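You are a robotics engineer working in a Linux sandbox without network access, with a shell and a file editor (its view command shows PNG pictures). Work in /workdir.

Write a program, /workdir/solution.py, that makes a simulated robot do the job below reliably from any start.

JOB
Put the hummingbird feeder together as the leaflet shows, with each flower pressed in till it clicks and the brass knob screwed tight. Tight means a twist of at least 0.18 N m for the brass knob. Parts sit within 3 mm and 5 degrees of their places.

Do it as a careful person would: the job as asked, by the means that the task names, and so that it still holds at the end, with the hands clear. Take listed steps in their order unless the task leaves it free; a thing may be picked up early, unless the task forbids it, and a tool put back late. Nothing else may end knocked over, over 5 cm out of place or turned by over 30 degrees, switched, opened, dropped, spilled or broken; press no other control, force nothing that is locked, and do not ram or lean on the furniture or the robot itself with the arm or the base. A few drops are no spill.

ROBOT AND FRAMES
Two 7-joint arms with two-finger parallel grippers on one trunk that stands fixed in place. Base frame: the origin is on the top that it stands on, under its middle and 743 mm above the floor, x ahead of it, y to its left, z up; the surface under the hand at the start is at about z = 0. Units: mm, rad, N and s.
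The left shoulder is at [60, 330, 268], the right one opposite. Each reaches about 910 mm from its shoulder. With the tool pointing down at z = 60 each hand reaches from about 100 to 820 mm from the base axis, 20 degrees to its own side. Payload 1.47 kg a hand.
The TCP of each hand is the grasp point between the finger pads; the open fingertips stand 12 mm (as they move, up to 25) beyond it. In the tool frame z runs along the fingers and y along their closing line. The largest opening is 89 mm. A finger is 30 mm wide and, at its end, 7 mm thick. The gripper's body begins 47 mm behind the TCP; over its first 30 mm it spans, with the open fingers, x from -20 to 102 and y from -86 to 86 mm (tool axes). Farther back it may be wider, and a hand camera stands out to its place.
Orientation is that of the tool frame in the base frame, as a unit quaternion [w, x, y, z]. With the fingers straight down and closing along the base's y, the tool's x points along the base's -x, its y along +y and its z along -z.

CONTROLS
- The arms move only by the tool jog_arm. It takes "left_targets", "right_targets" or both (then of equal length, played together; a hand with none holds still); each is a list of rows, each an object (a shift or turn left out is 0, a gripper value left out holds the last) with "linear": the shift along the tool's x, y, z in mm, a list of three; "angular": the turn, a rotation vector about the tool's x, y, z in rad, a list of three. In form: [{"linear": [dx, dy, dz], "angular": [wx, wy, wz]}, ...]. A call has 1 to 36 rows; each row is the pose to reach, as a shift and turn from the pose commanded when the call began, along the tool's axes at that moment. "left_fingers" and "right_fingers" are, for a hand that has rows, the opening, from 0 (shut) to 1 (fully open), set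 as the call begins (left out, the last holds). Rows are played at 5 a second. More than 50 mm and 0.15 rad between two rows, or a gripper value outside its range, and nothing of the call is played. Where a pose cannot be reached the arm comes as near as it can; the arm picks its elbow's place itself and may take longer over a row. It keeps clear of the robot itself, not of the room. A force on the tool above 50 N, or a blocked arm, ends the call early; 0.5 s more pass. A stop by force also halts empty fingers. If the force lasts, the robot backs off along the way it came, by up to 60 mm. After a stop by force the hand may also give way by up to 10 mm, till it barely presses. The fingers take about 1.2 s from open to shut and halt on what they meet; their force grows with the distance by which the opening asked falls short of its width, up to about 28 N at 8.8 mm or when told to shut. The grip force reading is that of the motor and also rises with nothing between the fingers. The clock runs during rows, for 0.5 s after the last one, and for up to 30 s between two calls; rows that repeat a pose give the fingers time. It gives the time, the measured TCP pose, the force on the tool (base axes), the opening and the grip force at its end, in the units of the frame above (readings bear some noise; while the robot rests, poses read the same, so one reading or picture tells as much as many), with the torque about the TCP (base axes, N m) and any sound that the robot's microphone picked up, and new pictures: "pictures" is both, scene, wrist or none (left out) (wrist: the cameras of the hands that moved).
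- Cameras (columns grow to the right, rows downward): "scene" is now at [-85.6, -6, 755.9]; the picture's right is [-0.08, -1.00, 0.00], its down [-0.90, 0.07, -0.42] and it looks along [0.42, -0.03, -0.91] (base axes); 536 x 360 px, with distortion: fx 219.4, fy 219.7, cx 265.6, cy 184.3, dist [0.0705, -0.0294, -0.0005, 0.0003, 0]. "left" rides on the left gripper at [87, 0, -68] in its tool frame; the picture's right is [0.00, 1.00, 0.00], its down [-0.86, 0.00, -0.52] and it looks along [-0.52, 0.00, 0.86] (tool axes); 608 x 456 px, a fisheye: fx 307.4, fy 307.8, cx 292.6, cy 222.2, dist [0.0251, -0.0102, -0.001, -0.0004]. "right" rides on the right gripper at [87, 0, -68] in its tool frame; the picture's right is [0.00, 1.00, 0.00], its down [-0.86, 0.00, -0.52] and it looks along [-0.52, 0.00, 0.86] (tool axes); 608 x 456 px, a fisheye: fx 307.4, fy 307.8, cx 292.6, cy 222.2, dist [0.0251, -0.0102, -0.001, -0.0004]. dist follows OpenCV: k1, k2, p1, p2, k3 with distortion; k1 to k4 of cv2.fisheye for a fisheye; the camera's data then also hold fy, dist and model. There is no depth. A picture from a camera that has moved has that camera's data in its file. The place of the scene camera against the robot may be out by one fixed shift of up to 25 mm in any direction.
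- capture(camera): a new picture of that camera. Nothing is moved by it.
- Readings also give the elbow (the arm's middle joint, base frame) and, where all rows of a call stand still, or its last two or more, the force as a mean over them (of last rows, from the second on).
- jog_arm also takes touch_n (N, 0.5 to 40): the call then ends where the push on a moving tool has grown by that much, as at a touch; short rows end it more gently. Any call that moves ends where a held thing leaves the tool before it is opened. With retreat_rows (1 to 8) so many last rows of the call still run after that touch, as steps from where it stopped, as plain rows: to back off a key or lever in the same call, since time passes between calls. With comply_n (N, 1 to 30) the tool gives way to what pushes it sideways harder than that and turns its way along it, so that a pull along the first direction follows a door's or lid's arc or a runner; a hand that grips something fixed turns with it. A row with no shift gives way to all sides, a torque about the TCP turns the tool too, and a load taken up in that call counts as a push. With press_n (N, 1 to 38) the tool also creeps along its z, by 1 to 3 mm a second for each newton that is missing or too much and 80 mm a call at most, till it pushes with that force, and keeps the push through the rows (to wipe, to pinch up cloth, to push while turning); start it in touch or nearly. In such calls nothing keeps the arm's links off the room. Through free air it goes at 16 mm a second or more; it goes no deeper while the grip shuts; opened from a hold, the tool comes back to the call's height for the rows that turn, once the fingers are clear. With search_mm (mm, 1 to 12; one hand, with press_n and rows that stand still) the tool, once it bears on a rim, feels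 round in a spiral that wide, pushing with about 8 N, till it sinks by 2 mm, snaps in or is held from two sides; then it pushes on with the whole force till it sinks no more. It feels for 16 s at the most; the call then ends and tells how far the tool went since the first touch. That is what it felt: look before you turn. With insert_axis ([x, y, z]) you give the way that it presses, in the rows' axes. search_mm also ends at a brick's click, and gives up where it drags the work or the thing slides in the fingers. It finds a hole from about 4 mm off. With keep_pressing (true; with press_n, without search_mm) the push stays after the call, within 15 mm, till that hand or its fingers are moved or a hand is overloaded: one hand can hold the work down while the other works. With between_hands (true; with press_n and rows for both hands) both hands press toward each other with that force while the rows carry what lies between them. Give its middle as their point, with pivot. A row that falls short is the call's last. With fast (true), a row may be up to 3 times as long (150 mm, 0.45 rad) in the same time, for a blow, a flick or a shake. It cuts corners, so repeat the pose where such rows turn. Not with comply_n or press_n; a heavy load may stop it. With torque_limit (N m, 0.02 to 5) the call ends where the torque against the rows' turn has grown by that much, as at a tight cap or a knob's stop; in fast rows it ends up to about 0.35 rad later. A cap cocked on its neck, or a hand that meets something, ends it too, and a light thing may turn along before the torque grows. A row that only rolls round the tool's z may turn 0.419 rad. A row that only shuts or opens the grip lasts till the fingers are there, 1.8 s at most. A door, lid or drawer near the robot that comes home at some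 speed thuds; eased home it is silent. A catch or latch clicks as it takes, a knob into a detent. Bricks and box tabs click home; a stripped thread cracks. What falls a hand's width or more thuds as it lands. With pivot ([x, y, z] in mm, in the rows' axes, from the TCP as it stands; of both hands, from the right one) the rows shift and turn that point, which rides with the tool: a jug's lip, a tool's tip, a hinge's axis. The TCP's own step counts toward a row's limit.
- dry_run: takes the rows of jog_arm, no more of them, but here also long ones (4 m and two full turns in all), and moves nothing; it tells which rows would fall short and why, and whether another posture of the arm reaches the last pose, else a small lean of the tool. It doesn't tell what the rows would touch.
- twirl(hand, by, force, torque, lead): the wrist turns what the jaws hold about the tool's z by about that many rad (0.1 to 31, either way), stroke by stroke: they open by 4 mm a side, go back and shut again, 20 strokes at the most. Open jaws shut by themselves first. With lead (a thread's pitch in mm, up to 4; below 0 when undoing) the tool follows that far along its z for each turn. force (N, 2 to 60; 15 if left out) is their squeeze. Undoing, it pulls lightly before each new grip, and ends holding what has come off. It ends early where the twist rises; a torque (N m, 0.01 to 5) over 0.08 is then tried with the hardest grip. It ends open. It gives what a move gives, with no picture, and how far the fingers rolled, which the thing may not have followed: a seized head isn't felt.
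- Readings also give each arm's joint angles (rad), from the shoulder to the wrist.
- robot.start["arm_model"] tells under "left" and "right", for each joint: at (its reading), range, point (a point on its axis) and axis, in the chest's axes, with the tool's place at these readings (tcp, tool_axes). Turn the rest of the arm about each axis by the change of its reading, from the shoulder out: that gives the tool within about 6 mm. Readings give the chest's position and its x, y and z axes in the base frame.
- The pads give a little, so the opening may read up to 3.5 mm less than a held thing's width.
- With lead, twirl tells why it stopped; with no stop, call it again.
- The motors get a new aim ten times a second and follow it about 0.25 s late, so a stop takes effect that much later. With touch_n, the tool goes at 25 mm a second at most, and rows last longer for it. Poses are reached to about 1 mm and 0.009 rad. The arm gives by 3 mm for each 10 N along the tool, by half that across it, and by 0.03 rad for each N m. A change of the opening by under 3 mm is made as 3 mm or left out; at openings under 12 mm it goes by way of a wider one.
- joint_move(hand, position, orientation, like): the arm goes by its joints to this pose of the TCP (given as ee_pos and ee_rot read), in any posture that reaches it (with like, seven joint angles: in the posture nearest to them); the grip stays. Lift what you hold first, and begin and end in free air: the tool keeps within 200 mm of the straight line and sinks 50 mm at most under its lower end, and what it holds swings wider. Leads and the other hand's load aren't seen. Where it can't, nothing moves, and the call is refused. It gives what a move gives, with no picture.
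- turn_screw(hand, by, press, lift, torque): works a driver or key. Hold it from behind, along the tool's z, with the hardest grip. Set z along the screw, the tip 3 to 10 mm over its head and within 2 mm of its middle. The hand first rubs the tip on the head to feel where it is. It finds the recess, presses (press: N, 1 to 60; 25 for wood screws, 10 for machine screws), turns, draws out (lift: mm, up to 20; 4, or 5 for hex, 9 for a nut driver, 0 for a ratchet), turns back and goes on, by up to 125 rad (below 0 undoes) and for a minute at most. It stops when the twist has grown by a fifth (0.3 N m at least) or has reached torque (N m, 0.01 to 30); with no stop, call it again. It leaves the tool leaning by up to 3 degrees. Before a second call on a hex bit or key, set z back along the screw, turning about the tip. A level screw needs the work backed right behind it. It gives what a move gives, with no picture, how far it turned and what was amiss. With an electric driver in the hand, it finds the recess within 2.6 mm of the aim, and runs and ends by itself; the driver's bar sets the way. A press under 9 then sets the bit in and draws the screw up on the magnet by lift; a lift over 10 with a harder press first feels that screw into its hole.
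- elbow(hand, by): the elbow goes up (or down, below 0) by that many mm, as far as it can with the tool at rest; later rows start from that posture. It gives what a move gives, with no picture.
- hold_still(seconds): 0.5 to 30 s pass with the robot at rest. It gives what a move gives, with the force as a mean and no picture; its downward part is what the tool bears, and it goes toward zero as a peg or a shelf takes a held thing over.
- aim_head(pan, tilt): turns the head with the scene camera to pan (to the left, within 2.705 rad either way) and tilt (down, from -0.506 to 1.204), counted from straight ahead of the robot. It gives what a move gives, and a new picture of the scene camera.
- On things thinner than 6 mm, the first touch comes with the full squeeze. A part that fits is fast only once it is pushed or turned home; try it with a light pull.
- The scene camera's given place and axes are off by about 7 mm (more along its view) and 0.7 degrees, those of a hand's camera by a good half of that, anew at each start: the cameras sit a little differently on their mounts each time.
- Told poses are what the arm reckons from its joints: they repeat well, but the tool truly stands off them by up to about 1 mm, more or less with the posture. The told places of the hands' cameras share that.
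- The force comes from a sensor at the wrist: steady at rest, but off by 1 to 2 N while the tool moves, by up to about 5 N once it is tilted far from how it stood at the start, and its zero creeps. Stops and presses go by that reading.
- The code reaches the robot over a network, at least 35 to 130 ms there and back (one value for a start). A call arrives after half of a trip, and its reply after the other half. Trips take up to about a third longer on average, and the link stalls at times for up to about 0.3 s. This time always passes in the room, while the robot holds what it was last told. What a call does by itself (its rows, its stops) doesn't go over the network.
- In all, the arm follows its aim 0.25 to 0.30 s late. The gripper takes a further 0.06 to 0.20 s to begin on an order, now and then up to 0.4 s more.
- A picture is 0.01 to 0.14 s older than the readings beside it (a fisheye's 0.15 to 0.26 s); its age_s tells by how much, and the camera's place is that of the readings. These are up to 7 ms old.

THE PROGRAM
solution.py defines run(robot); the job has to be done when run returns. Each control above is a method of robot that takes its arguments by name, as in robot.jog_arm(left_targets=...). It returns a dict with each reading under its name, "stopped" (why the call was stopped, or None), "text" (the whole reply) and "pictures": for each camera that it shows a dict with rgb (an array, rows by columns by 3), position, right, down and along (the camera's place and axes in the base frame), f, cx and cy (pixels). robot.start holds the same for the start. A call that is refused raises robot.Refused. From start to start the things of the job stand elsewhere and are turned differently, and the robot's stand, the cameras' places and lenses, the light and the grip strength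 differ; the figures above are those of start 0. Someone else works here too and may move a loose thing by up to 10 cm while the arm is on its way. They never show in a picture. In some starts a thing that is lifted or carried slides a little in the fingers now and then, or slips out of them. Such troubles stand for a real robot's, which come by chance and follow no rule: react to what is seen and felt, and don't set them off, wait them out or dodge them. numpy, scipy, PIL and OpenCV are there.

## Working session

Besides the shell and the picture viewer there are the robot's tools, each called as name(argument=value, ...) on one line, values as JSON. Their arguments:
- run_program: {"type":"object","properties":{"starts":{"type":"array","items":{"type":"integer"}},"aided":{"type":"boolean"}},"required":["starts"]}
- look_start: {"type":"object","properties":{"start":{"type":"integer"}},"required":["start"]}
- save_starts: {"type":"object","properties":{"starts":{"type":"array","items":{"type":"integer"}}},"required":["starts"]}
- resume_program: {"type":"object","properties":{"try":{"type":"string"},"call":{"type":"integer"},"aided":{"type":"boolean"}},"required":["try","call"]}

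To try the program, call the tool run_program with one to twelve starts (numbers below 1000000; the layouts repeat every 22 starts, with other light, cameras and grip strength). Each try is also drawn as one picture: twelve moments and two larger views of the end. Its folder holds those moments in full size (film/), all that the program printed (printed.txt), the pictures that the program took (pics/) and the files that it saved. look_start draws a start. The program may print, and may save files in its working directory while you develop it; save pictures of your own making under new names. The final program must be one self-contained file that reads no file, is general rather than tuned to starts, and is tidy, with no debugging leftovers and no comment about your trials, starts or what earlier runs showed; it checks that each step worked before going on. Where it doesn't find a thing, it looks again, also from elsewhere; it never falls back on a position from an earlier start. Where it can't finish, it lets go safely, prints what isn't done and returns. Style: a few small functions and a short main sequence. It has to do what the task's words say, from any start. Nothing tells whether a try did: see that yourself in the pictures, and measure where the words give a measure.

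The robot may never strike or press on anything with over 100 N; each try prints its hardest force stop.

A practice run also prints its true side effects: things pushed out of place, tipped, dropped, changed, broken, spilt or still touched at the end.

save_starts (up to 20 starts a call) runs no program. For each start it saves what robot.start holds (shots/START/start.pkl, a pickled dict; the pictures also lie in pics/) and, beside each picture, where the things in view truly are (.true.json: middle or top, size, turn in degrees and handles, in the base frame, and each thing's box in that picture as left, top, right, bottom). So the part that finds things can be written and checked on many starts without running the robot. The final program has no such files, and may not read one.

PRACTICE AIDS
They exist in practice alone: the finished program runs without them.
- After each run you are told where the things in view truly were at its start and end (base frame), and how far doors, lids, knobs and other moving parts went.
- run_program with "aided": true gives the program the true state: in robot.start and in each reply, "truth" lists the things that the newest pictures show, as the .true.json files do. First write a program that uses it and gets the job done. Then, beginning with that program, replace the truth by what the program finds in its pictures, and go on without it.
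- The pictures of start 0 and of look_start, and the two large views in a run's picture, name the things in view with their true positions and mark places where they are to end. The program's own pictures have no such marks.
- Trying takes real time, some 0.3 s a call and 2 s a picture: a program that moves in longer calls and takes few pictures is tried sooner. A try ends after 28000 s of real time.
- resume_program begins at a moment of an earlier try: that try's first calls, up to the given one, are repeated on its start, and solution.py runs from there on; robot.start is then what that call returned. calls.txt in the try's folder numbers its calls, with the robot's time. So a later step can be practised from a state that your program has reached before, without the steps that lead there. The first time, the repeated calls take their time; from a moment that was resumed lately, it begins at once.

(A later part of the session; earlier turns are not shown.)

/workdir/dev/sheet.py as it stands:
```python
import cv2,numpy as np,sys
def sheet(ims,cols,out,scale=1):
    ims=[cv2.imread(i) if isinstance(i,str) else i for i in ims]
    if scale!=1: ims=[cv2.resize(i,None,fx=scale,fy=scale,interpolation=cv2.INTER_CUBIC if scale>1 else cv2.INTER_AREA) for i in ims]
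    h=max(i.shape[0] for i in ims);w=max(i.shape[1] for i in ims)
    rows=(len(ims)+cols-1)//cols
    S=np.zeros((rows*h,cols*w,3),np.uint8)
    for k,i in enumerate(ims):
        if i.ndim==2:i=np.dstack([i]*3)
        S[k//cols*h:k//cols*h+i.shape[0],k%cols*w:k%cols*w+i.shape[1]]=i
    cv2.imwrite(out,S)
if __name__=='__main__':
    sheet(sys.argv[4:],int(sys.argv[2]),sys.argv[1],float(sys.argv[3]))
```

View /workdir/v/a.png

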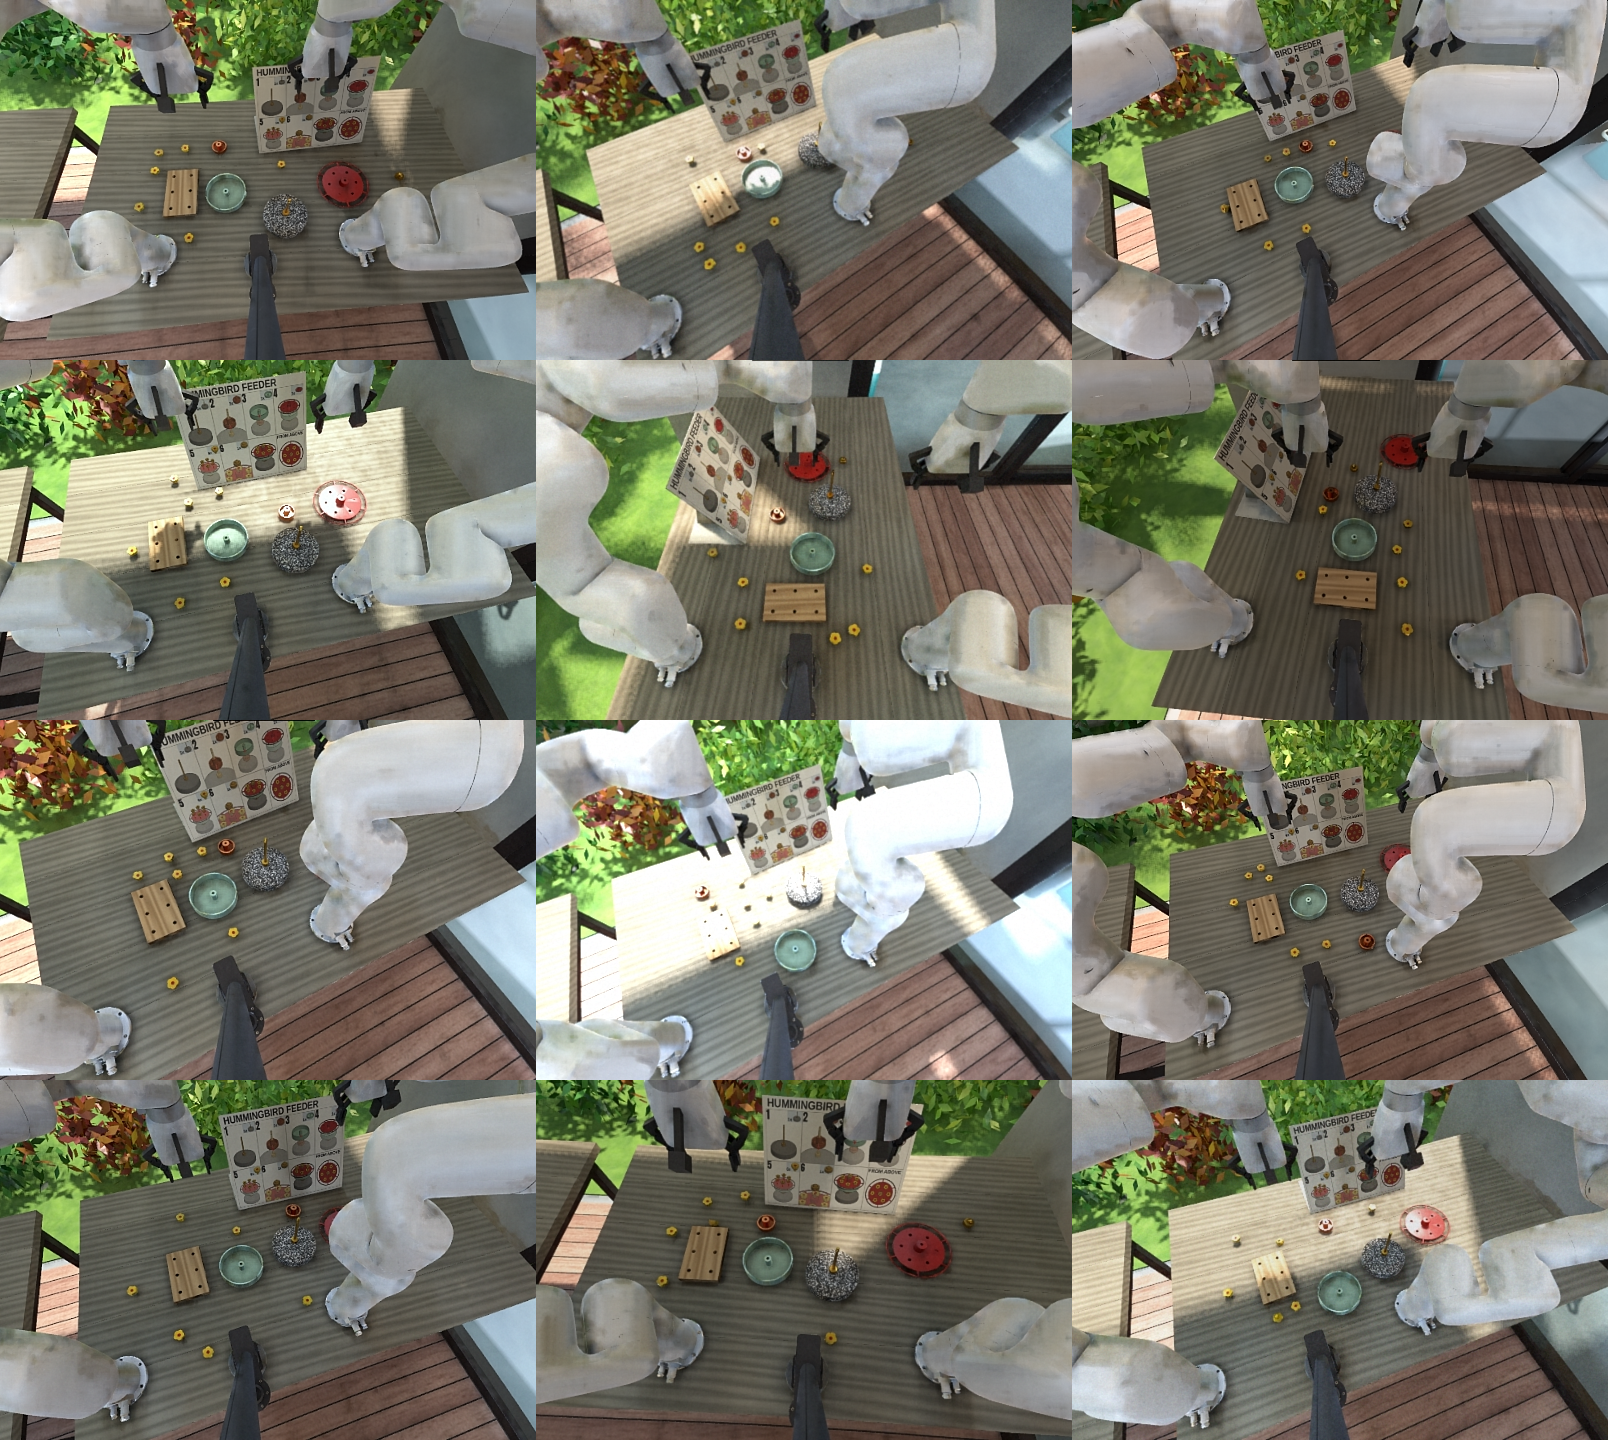

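View /workdir/v/b.png

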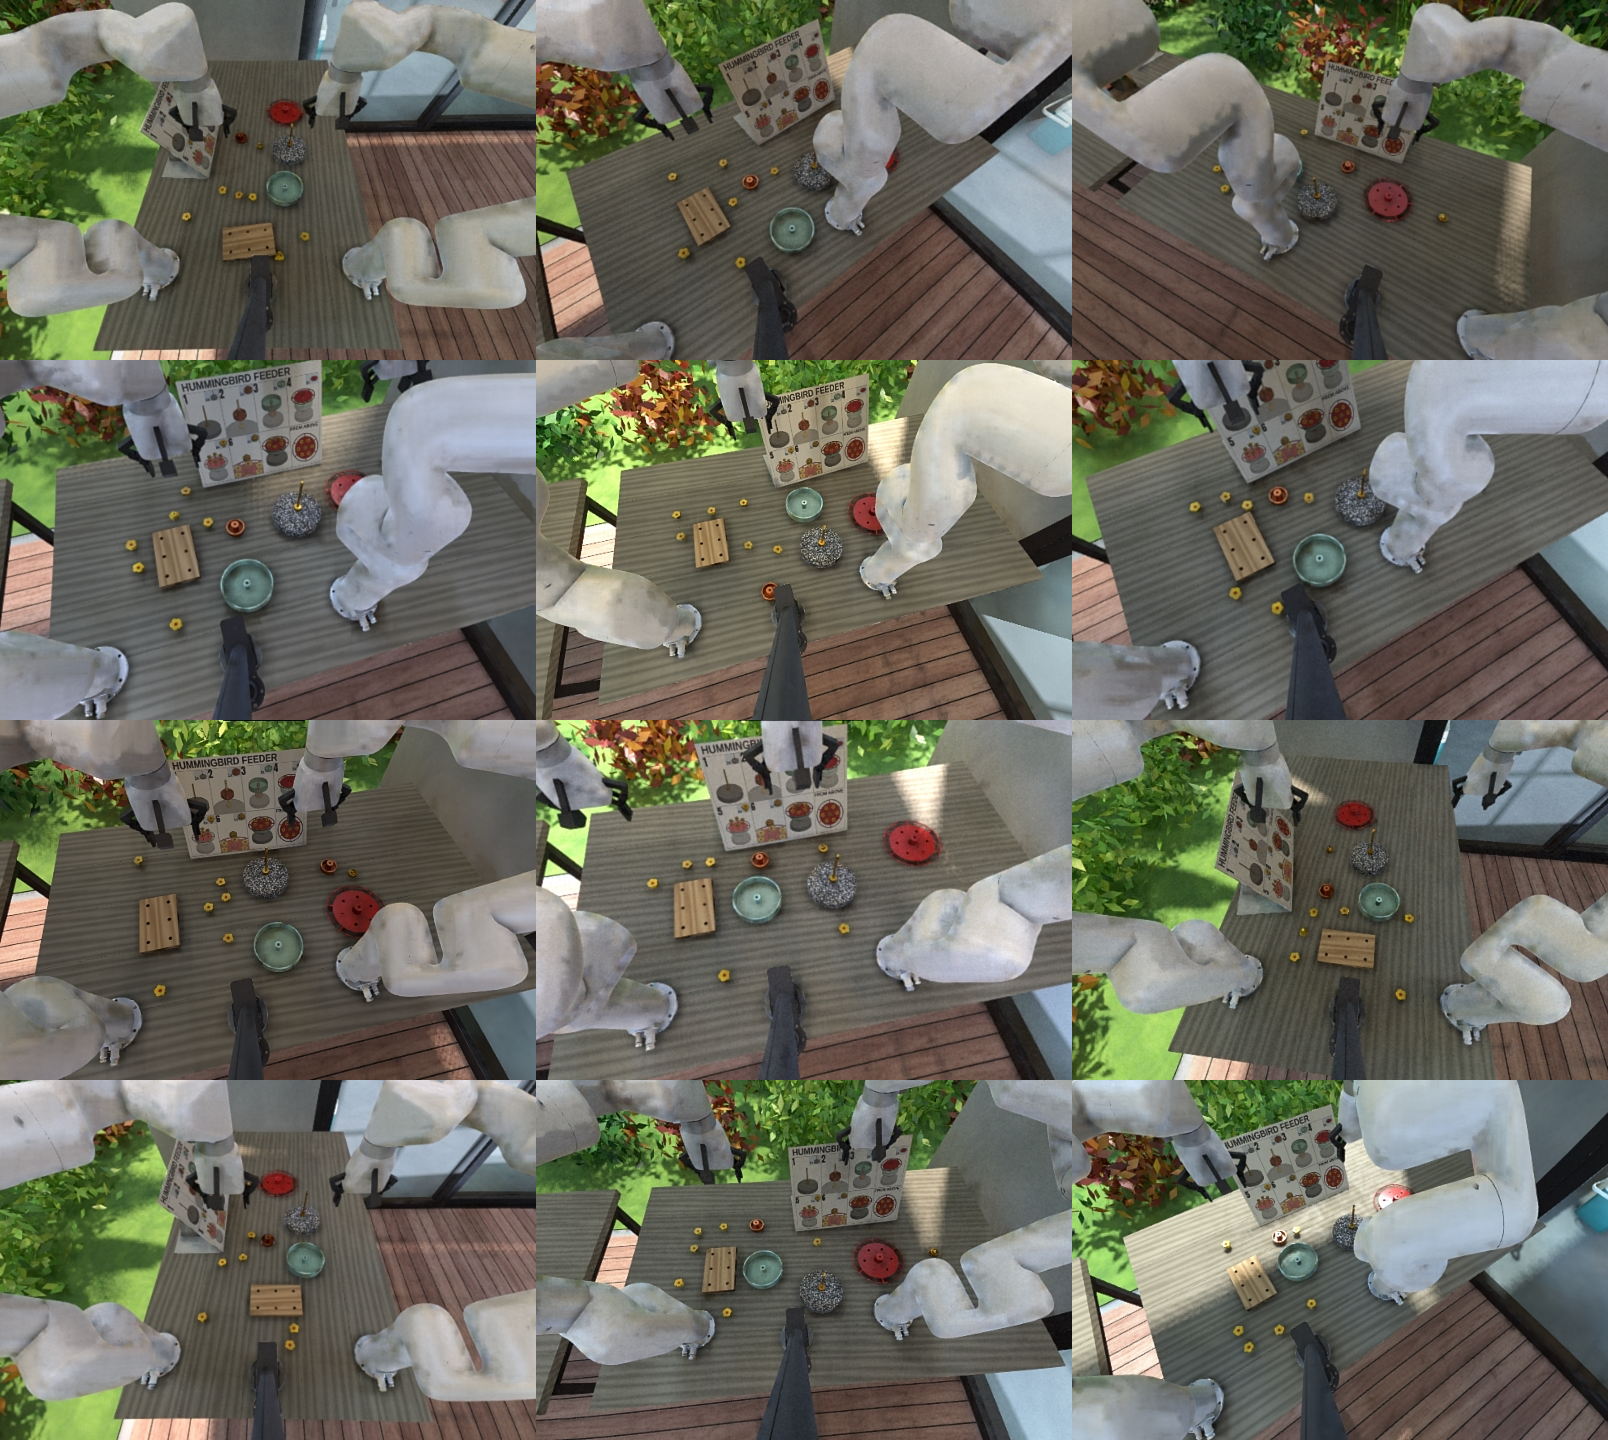

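```bash
cd /workdir; cat > dev/base0.py <<'E'
import numpy as np, cv2, json, pickle
from scipy.spatial.transform import Rotation as Rot
DOWN=np.diag([-1.,1,-1])
def rz(a): return Rot.from_rotvec([0,0,a]).as_matrix()
def rv(v): return Rot.from_rotvec(v).as_matrix()
class Bot:
    def __init__(s,robot):
        s.r=robot; s.last=robot.start; s.cmd={h:s.pose(h) for h in('left','right')}; s.n=0
    def pose(s,h):
        q=s.last[h+'_ee_rot']; return np.array(s.last[h+'_ee_pos']),Rot.from_quat([*q[1:],q[0]]).as_matrix()
    def go(s,h,p,R=None,step=40,ast=.13,fingers=None,hold=0,**kw):
        p=np.array(p,float)
        while True:
            p0,R0=s.cmd[h]; R=R0 if R is None else R
            d=R0.T@(p-p0); w=Rot.from_matrix(R0.T@R).as_rotvec()
            n=max(1,int(np.ceil(max(np.linalg.norm(d)/step,np.linalg.norm(w)/ast))))
            m=min(n,36-hold)
            rows=[dict(linear=list(d*(i+1)/n),angular=list(w*(i+1)/n)) for i in range(m)]
            rows+=[rows[-1]]*hold
            a={h+'_targets':rows}
            if fingers is not None:a[h+'_fingers']=fingers
            s.last=s.r.jog_arm(**a,**kw)
            s.cmd[h]=(p0+R0@d*m/n,R0@rv(w*m/n))
            if s.last['stopped'] or np.linalg.norm(s.pose(h)[0]-s.cmd[h][0])>4:
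                print('STOP',s.last['stopped'],s.cmd[h][0],s.last['text']); s.cmd[h]=s.pose(h); return s.last
            if m==n: return s.last
    def cap(s,c):
        r=s.r.capture(camera=c); return r
def cam_pose(target,dist,yaw,elev):
    # tool pose such that the hand camera looks at target, heading yaw, elevation elev (rad below horizontal)
    R=rz(yaw)@rv([0,elev-np.arctan2(.856,.517),0])@DOWN
    al=R@np.array([-.517,0,.856])
    c=np.array(target)-al*dist
    return c-R@np.array([87,0,-68.]),R
E
cat dev/base0.py > solution.py; cat >> solution.py <<'E'
def run(robot):
    b=Bot(robot)
    print(robot.start.get('truth'))
    b.go('left',[330,330,350])
    for y in (-56,45,-160):
        p,R=cam_pose([570,y,133],290 if y==-56 else 210,0,.5)
        r=b.go('right',p,R,hold=1); r=b.cap('right')
    print(r['text']); print(r.keys())
    for y in (-160,45):
        p,R=cam_pose([540,y,70],150,0,.7)
        r=b.go('right',p,R,hold=1); r=b.cap('right')
    b.go('right',[380,-250,350],DOWN)
    for t,d,yaw in (([367,-317,17],220,0.),([465,-478,13],150,0)):
        for el in (1.5,.9,.45):
            p,R=cam_pose(t,d+(100 if el<.5 else 0),yaw,el); print(p)
            p[2]=max(p[2],75)
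            b.go('right',p,R,hold=1); b.cap('right')
        b.go('right',[380,-400,250],DOWN)
    for t,d,yaw in (([423,310,10],150,0.),([434,146,17],170,-.9),([300,125,17],220,-.9)):
        for el in (1.5,.9,.55):
            p,R=cam_pose(t,d+(60 if el<.6 else 0),yaw,el); print(p)
            p[2]=max(p[2],70)
            b.go('left',p,R,hold=1); b.cap('left')
        b.go('left',[330,300,250],DOWN)
    print(b.last['text'])
    p,R=cam_pose([265,-60,110],220,-1.3,.5); b.go('left',p,R,hold=1); b.cap('left')
    b.go('left',[330,300,250],DOWN)
E
```

```text
(no output)
```

run_program(starts=[10], aided=true)

```text
start 10: the program ran to its end; ended at 59 s after 50 calls; force stops 0; side effects: none; picture: runs/003_start10/film.png
truly, at the start (base frame, mm): feeder foot middle [265.0, -60.0, 84.0], turned -93.0 degrees; ant moat middle [434.0, 146.0, 17.0], turned 21.0 degrees; nectar basin middle [300.0, 125.0, 17.0], turned -89.0 degrees; feeder cover middle [367.0, -317.0, 17.0], turned 82.0 degrees; feeder flower middle [423.0, 310.0, 10.0], turned 142.0 degrees; feeder flower middle [383.0, 425.0, 13.0], turned -54.0 degrees; feeder flower middle [533.0, 223.0, 13.0], turned 8.0 degrees; feeder flower middle [86.0, -56.0, 13.0], turned 55.0 degrees; feeder flower middle [501.0, 340.0, 13.0], turned 54.0 degrees; feeder flower middle [221.0, 409.0, 13.0], turned -16.0 degrees; brass knob middle [465.0, -478.0, 13.0], turned -133.0 degrees; leaflet middle [599.0, -56.0, 133.0], turned -93.0 degrees; flower holder middle [320.0, 315.0, 9.0], turned -90.0 degrees
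truly, at the end (base frame, mm): feeder foot middle [265.0, -60.0, 84.0], turned -93.0 degrees; ant moat middle [434.0, 146.0, 17.0], turned 21.0 degrees; nectar basin middle [300.0, 125.0, 17.0], turned -89.0 degrees; feeder cover middle [367.0, -317.0, 17.0], turned 82.0 degrees; feeder flower middle [423.0, 310.0, 10.0], turned 142.0 degrees; feeder flower middle [383.0, 425.0, 13.0], turned -54.0 degrees; feeder flower middle [533.0, 223.0, 13.0], turned 8.0 degrees; feeder flower middle [86.0, -56.0, 13.0], turned 55.0 degrees; feeder flower middle [501.0, 340.0, 13.0], turned 54.0 degrees; feeder flower middle [221.0, 409.0, 13.0], turned -16.0 degrees; brass knob middle [465.0, -478.0, 13.0], turned -133.0 degrees; flower holder middle [320.0, 315.0, 9.0], turned -90.0 degrees; leaflet middle [599.0, -56.0, 133.0], turned -93.0 degrees
y 12.0 mm and 0.035 rad)
right joints allow a turn about the tool's z of: [5.236, -0.698]
chest position: [0.0, 0.2, 267.9]
chest axes: [[1.0, 0.0, 0.0], [0.0, 1.0, 0.0], [0.0, 0.0, 1.0]]
head pan, tilt: [0.044, 1.114]
[ 500.90537819 -478.           62.47995874]
[ 466.6955011  -478.           74.11127372]
[ 349.89957545 -478.          112.262051  ]
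[458.90537819 310.          59.47995874]
[424.6955011  310.          71.11127372]
[352.48567499 310.          99.34927234]
[455.43971101 118.98257199  86.43010784]
[427.32586473 154.4104664   93.77800775]
[379.56870536 214.59204323 116.80314759]
[319.24113605 100.7531243  136.3054806 ]
[274.0056756 157.7569615 132.9448428]
[219.0714871  226.98273057 142.93783572]
STOP None [219.0714871  226.98273057 142.93783572] clock: 51.2
left_ee_pos: [238.3, 202.6, 140.4]
left_ee_rot: [0.16, 0.428, 0.886, -0.078]
left_force: [0.3, -0.1, -0.1]
left_ft_torque: [0.01, 0.05, -0.01]
left_width: 88.7
left_grasp_force: 0.2
left_joint angles: [1.302, -2.021, -1.03, 3.164, -1.162, 1.681, -2.758]
left_elbow: [29.9, 608.0, 165.0]
left hand out of reach, approached as far as the arm can: row 3 (row 3: joint 2, 4 at its end (1 is at the shoulder); short by 31.0 mm and 0.122 rad)
right_ee_pos: [379.3, -400.4, 249.9]
right_ee_rot: [-0.001, -0.001, 1.0, -0.001]
right_force: [0.4, 0.1, -0.1]
right_ft_torque: [0.0, 0.06, 0.0]
right_width: 88.7
right_grasp_force: 0.1
right_joint angles: [1.166, -1.119, -0.935, 2.372, -0.812, 1.632, -2.574]
right_elbow: [-0.0, -575.8, 424.0]
left joints allow a turn about the tool's z of: [0.175, -5.76]
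chest position: [0.0, 0.2, 267.9]
chest axes: [[1.0, -0.0001, 0.0], [0.0001, 1.0, 0.0], [0.0, 0.0, 1.0]]
head pan, tilt: [0.044, 1.114]
clock: 53.5
left_ee_pos: [330.8, 300.0, 250.3]
left_ee_rot: [-0.001, 0.002, 1.0, -0.002]
left_force: [-0.1, -0.2, 0.3]
left_ft_torque: [0.05, -0.02, 0.0]
left_width: 88.7
left_grasp_force: 0.0
left_joint angles: [1.464, -1.326, -0.815, 2.498, -0.801, 1.777, -2.142]
left_elbow: [69.0, 608.0, 374.0]
right_ee_pos: [379.3, -400.4, 249.9]
right_ee_rot: [-0.001, -0.001, 1.0, -0.001]
right_force: [0.3, -0.1, -0.2]
right_ft_torque: [0.03, 0.05, 0.0]
right_width: 88.7
right_grasp_force: 0.0
right_joint angles: [1.166, -1.119, -0.935, 2.372, -0.812, 1.632, -2.574]
right_elbow: [-0.0, -575.8, 424.0]
left joints allow a turn about the tool's z of: [1.396, -6.283]
chest position: [0.0, 0.2, 267.9]
chest axes: [[1.0, 0.0, 0.0], [0.0, 1.0, 0.0], [0.0, 0.0, 1.0]]
head pan, tilt: [0.044, 1.114]
```

```bash
cd /workdir; ls runs/003_start10 runs/003_start10/pics | grep -v json; grep -v -E '^(left|right|chest|head)_?' runs/003_start10/printed.txt | cut -c1-900; grep -h "out of reach" runs/003_start10/printed.txt; head -5 runs/003_start10/calls.txt | cut -c1-300; python3 dev/sheet.py v/a.png 2 1.4 $(ls runs/003_start10/pics/*_right.png | sed -n 2,7p);python3 dev/sheet.py v/b.png 3 1 $(ls runs/003_start10/pics/*_right.png | sed -n 8,12p) $(ls runs/003_start10/pics/*_left.png | sed -n 2,5p)
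```

```text
runs/003_start10:
calls.txt
film
film.png
pics
printed.txt
solution.py

runs/003_start10/pics:
000_left.png
000_right.png
000_scene.png
003_right.png
006_right.png
008_right.png
010_right.png
013_right.png
017_right.png
019_right.png
021_right.png
025_right.png
027_right.png
029_right.png
033_left.png
035_left.png
038_left.png
041_left.png
044_left.png
046_left.png
050_left.png
052_left.png
054_left.png
058_left.png
[{'name': 'feeder foot', 'centre': [265.0, -60.0, 84.0], 'size': [150.0, 150.0, 168.0], 'yaw': -93.0, 'tilt': 0, 'foot_top_z': [0.0, 168.0]}, {'name': 'ant moat', 'centre': [434.0, 146.0, 17.0], 'size': [57.0, 57.0, 34.0], 'yaw': 21.0, 'tilt': 0, 'foot_top_z': [0.0, 34.0]}, {'name': 'nectar basin', 'centre': [300.0, 125.0, 17.0], 'size': [143.0, 143.0, 34.0], 'yaw': -89.0, 'tilt': 0, 'foot_top_z': [0.0, 34.0]}, {'name': 'feeder cover', 'centre': [367.0, -317.0, 17.0], 'size': [188.0, 185.0, 34.0], 'yaw': 82.0, 'tilt': 0, 'foot_top_z': [0.0, 34.0]}, {'name': 'feeder flower', 'centre': [423.0, 310.0, 10.0], 'size': [29.0, 28.0, 25.0], 'yaw': 142.0, 'tilt': 58, 'foot_top_z': [-12.0, 32.0]}, {'name': 'feeder flower', 'centre': [383.0, 425.0, 13.0], 'size': [29.0, 28.0, 25.0], 'yaw': -54.0, 'tilt': 0, 'foot_top_z': [0.0, 25.0]}, {'name': 'feeder flower', 'centre': [533.0, 223.0, 13.0], 'size'
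taken
dict_keys(['stopped', 'text', 'taken', 'truth', 'pictures'])
[ 397.95371218 -317.          136.3054806 ]
[ 325.18225942 -317.          132.9448428 ]
[ 188.8674904  -317.          146.71001898]
STOP None [ 188.8674904  -317.          146.71001898] clock: 20.0
[ 500.90537819 -478.           62.47995874]
[ 466.6955011  -478.           74.11127372]
[ 349.89957545 -478.          112.262051  ]
[458.90537819 310.          59.47995874]
[424.6955011  310.          71.11127372]
[352.48567499 310.          99.34927234]
[455.43971101 118.98257199  86.43010784]
[427.32586473 154.4104664   93.77800775]
[379.56870536 214.59204323 116.80314759]
[319.24113605 100.7531243  136.3054806 ]
[274.0056756 157.7569615 132.9448428]
[219.0714871  226.98273057 142.93783572]
STOP None [219.0714871  226.98273057 142.93783572] clock: 51.2
clock: 53.5
right hand out of reach, approached as far as the arm can: row 2 (row 2: joint 2, 4 at its end (1 is at the shoulder); short by 12.0 mm and 0.035 rad)
left hand out of reach, approached as far as the arm can: row 3 (row 3: joint 2, 4 at its end (1 is at the shoulder); short by 31.0 mm and 0.122 rad)
1 1.4 s jog_arm
2 3.3 s jog_arm
3 3.3 s capture
4 5.1 s jog_arm
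5 5.1 s capture
```

View /workdir/v/a.png

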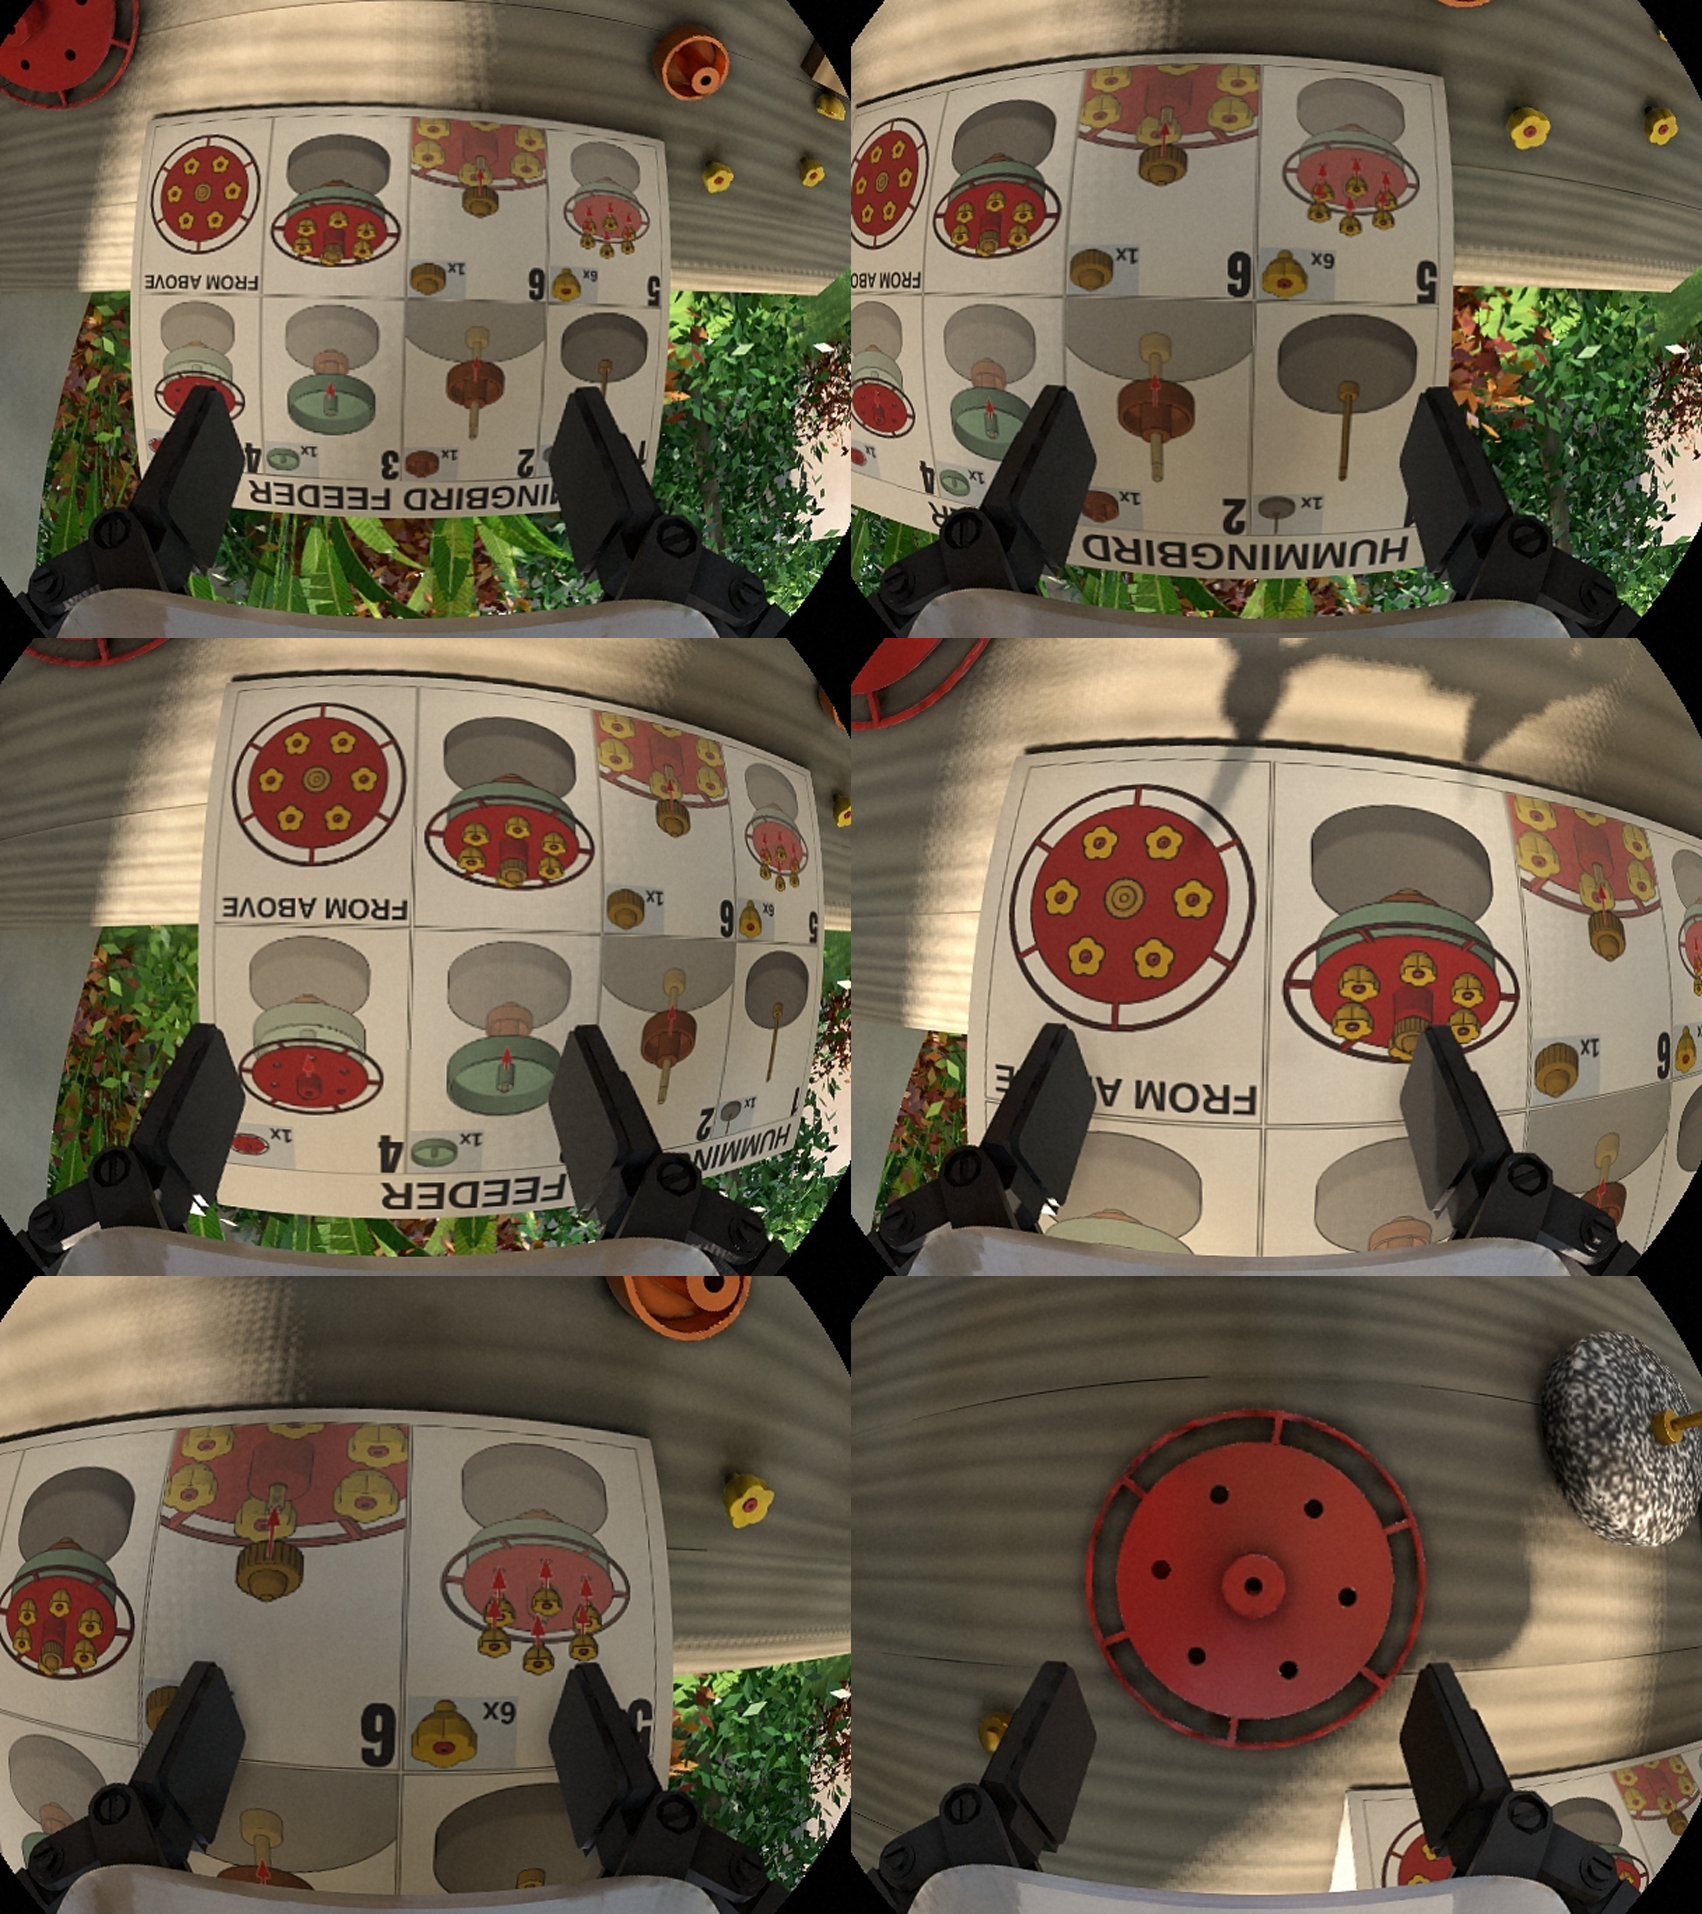

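View /workdir/v/b.png

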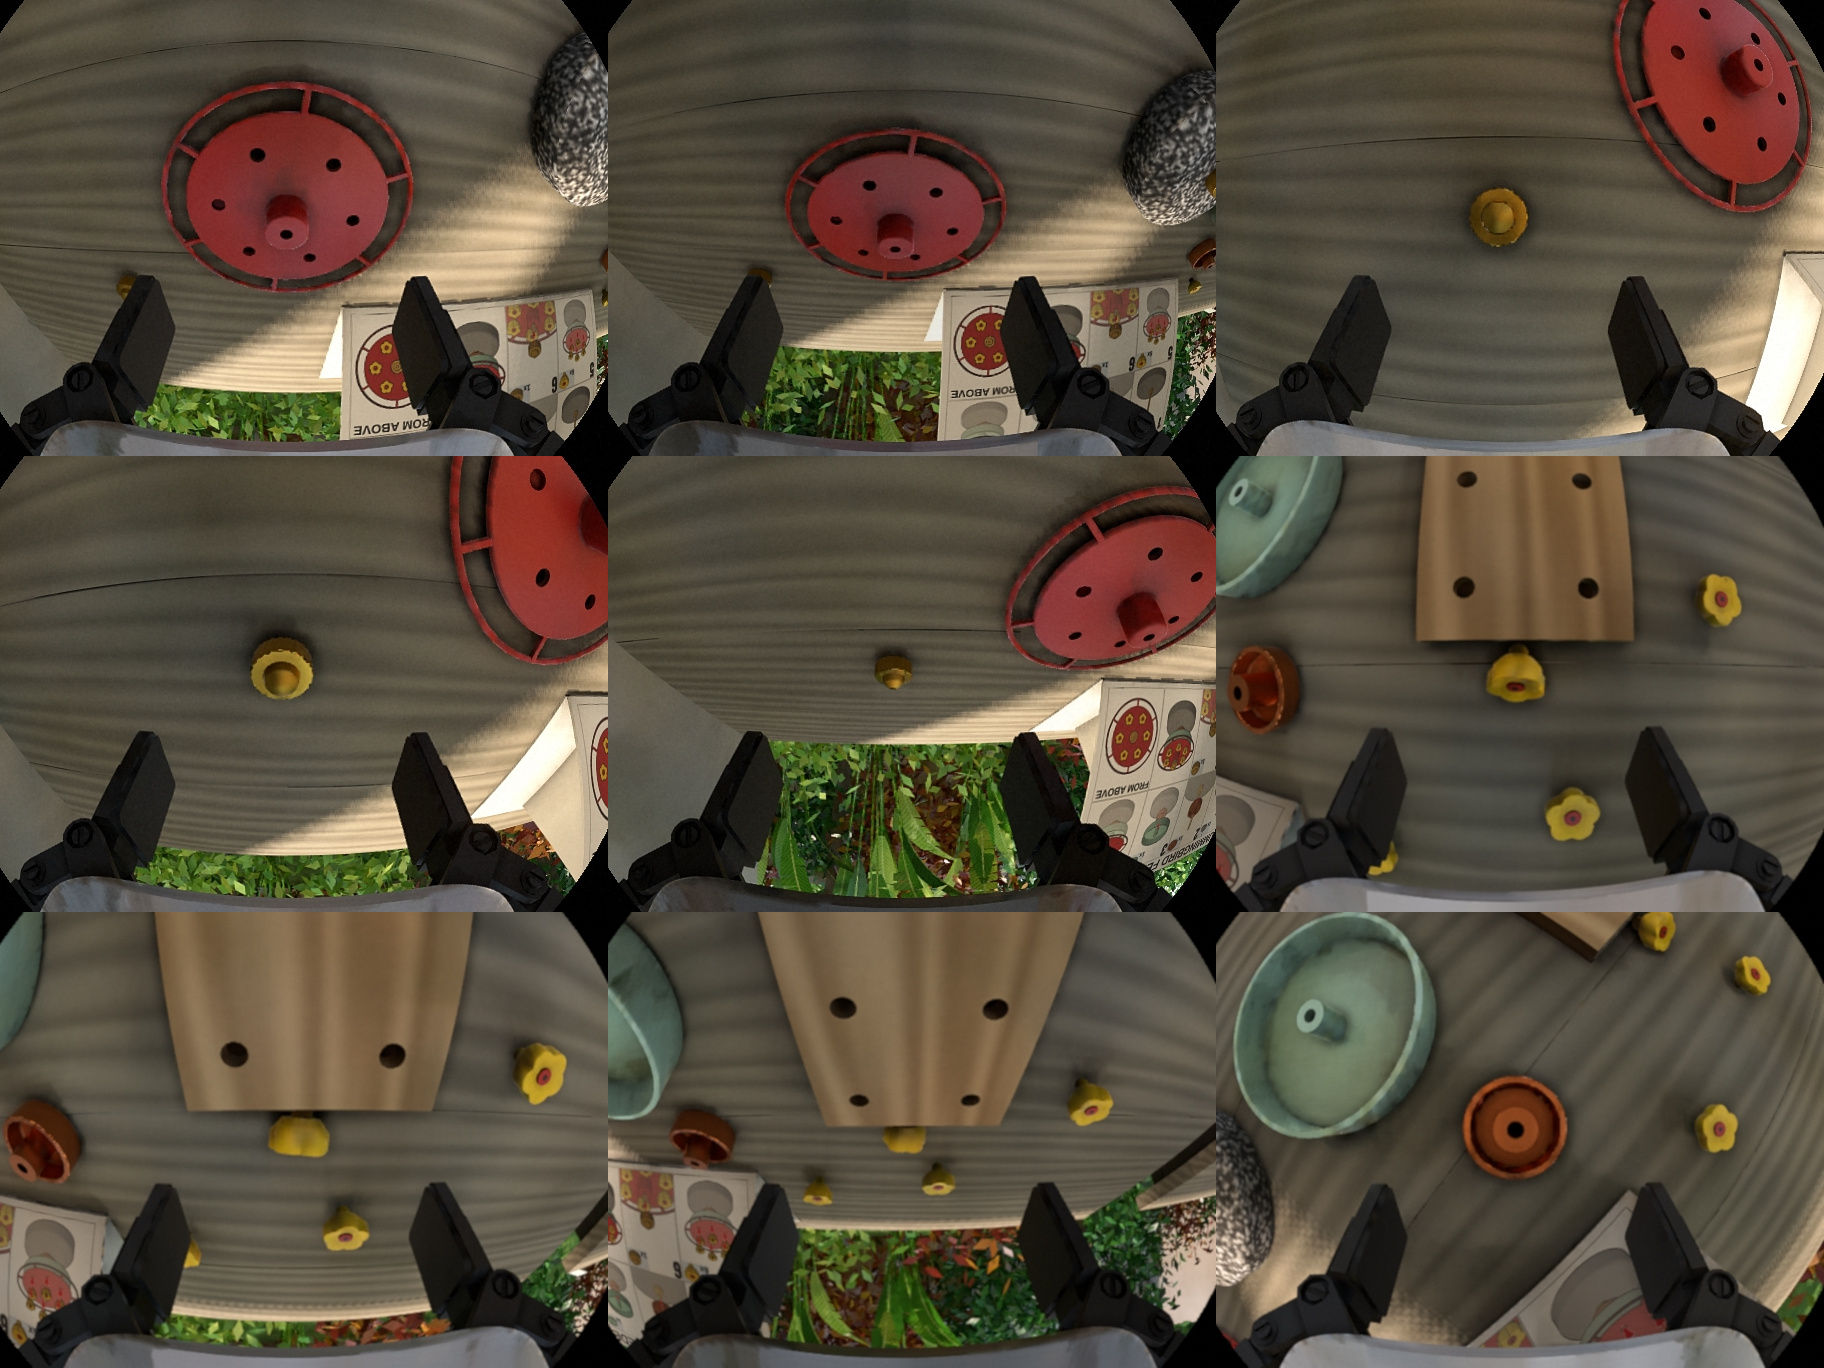

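```bash
cd /workdir; P=runs/003_start10/pics; ls $P | tail -8; cat $P/058_left.json; python3 dev/sheet.py v/a.png 3 1 $P/044_left.png $P/046_left.png $P/050_left.png $P/052_left.png $P/054_left.png $P/058_left.png
python3 - <<'E'
import cv2,sys
sys.path.insert(0,'dev')
from sheet import sheet
P='runs/003_start10/pics/'
def c(n,x,y,r=45): 
    return cv2.imread(P+n+'.png')[y-r:y+r,x-r:x+r][::-1,::-1]
sheet([c('033_left',300,218),c('033_left',357,358),c('035_left',540,160),c('038_left',483,190),c('035_left',346,316),c('013_right',315,325),c('027_right',283,212),c('029_right',285,215),c('013_right',195,205),c('006_right',218,290),c('038_left',95,225),c('013_right',390,235)],4,'v/b.png',4)
E
```

```text
050_left.json
050_left.png
052_left.json
052_left.png
054_left.json
054_left.png
058_left.json
058_left.png
{"position": [213.4, 126.5, 216.0], "right": [0.964, 0.2658, -0.0065], "down": [0.1326, -0.4597, 0.8781], "along": [0.2304, -0.8473, -0.4784], "f": 307.4, "cx": 292.6, "cy": 222.2, "fy": 307.8, "dist": [0.0251, -0.0102, -0.001, -0.0004], "model": "fisheye", "age_s": 0.251}
```

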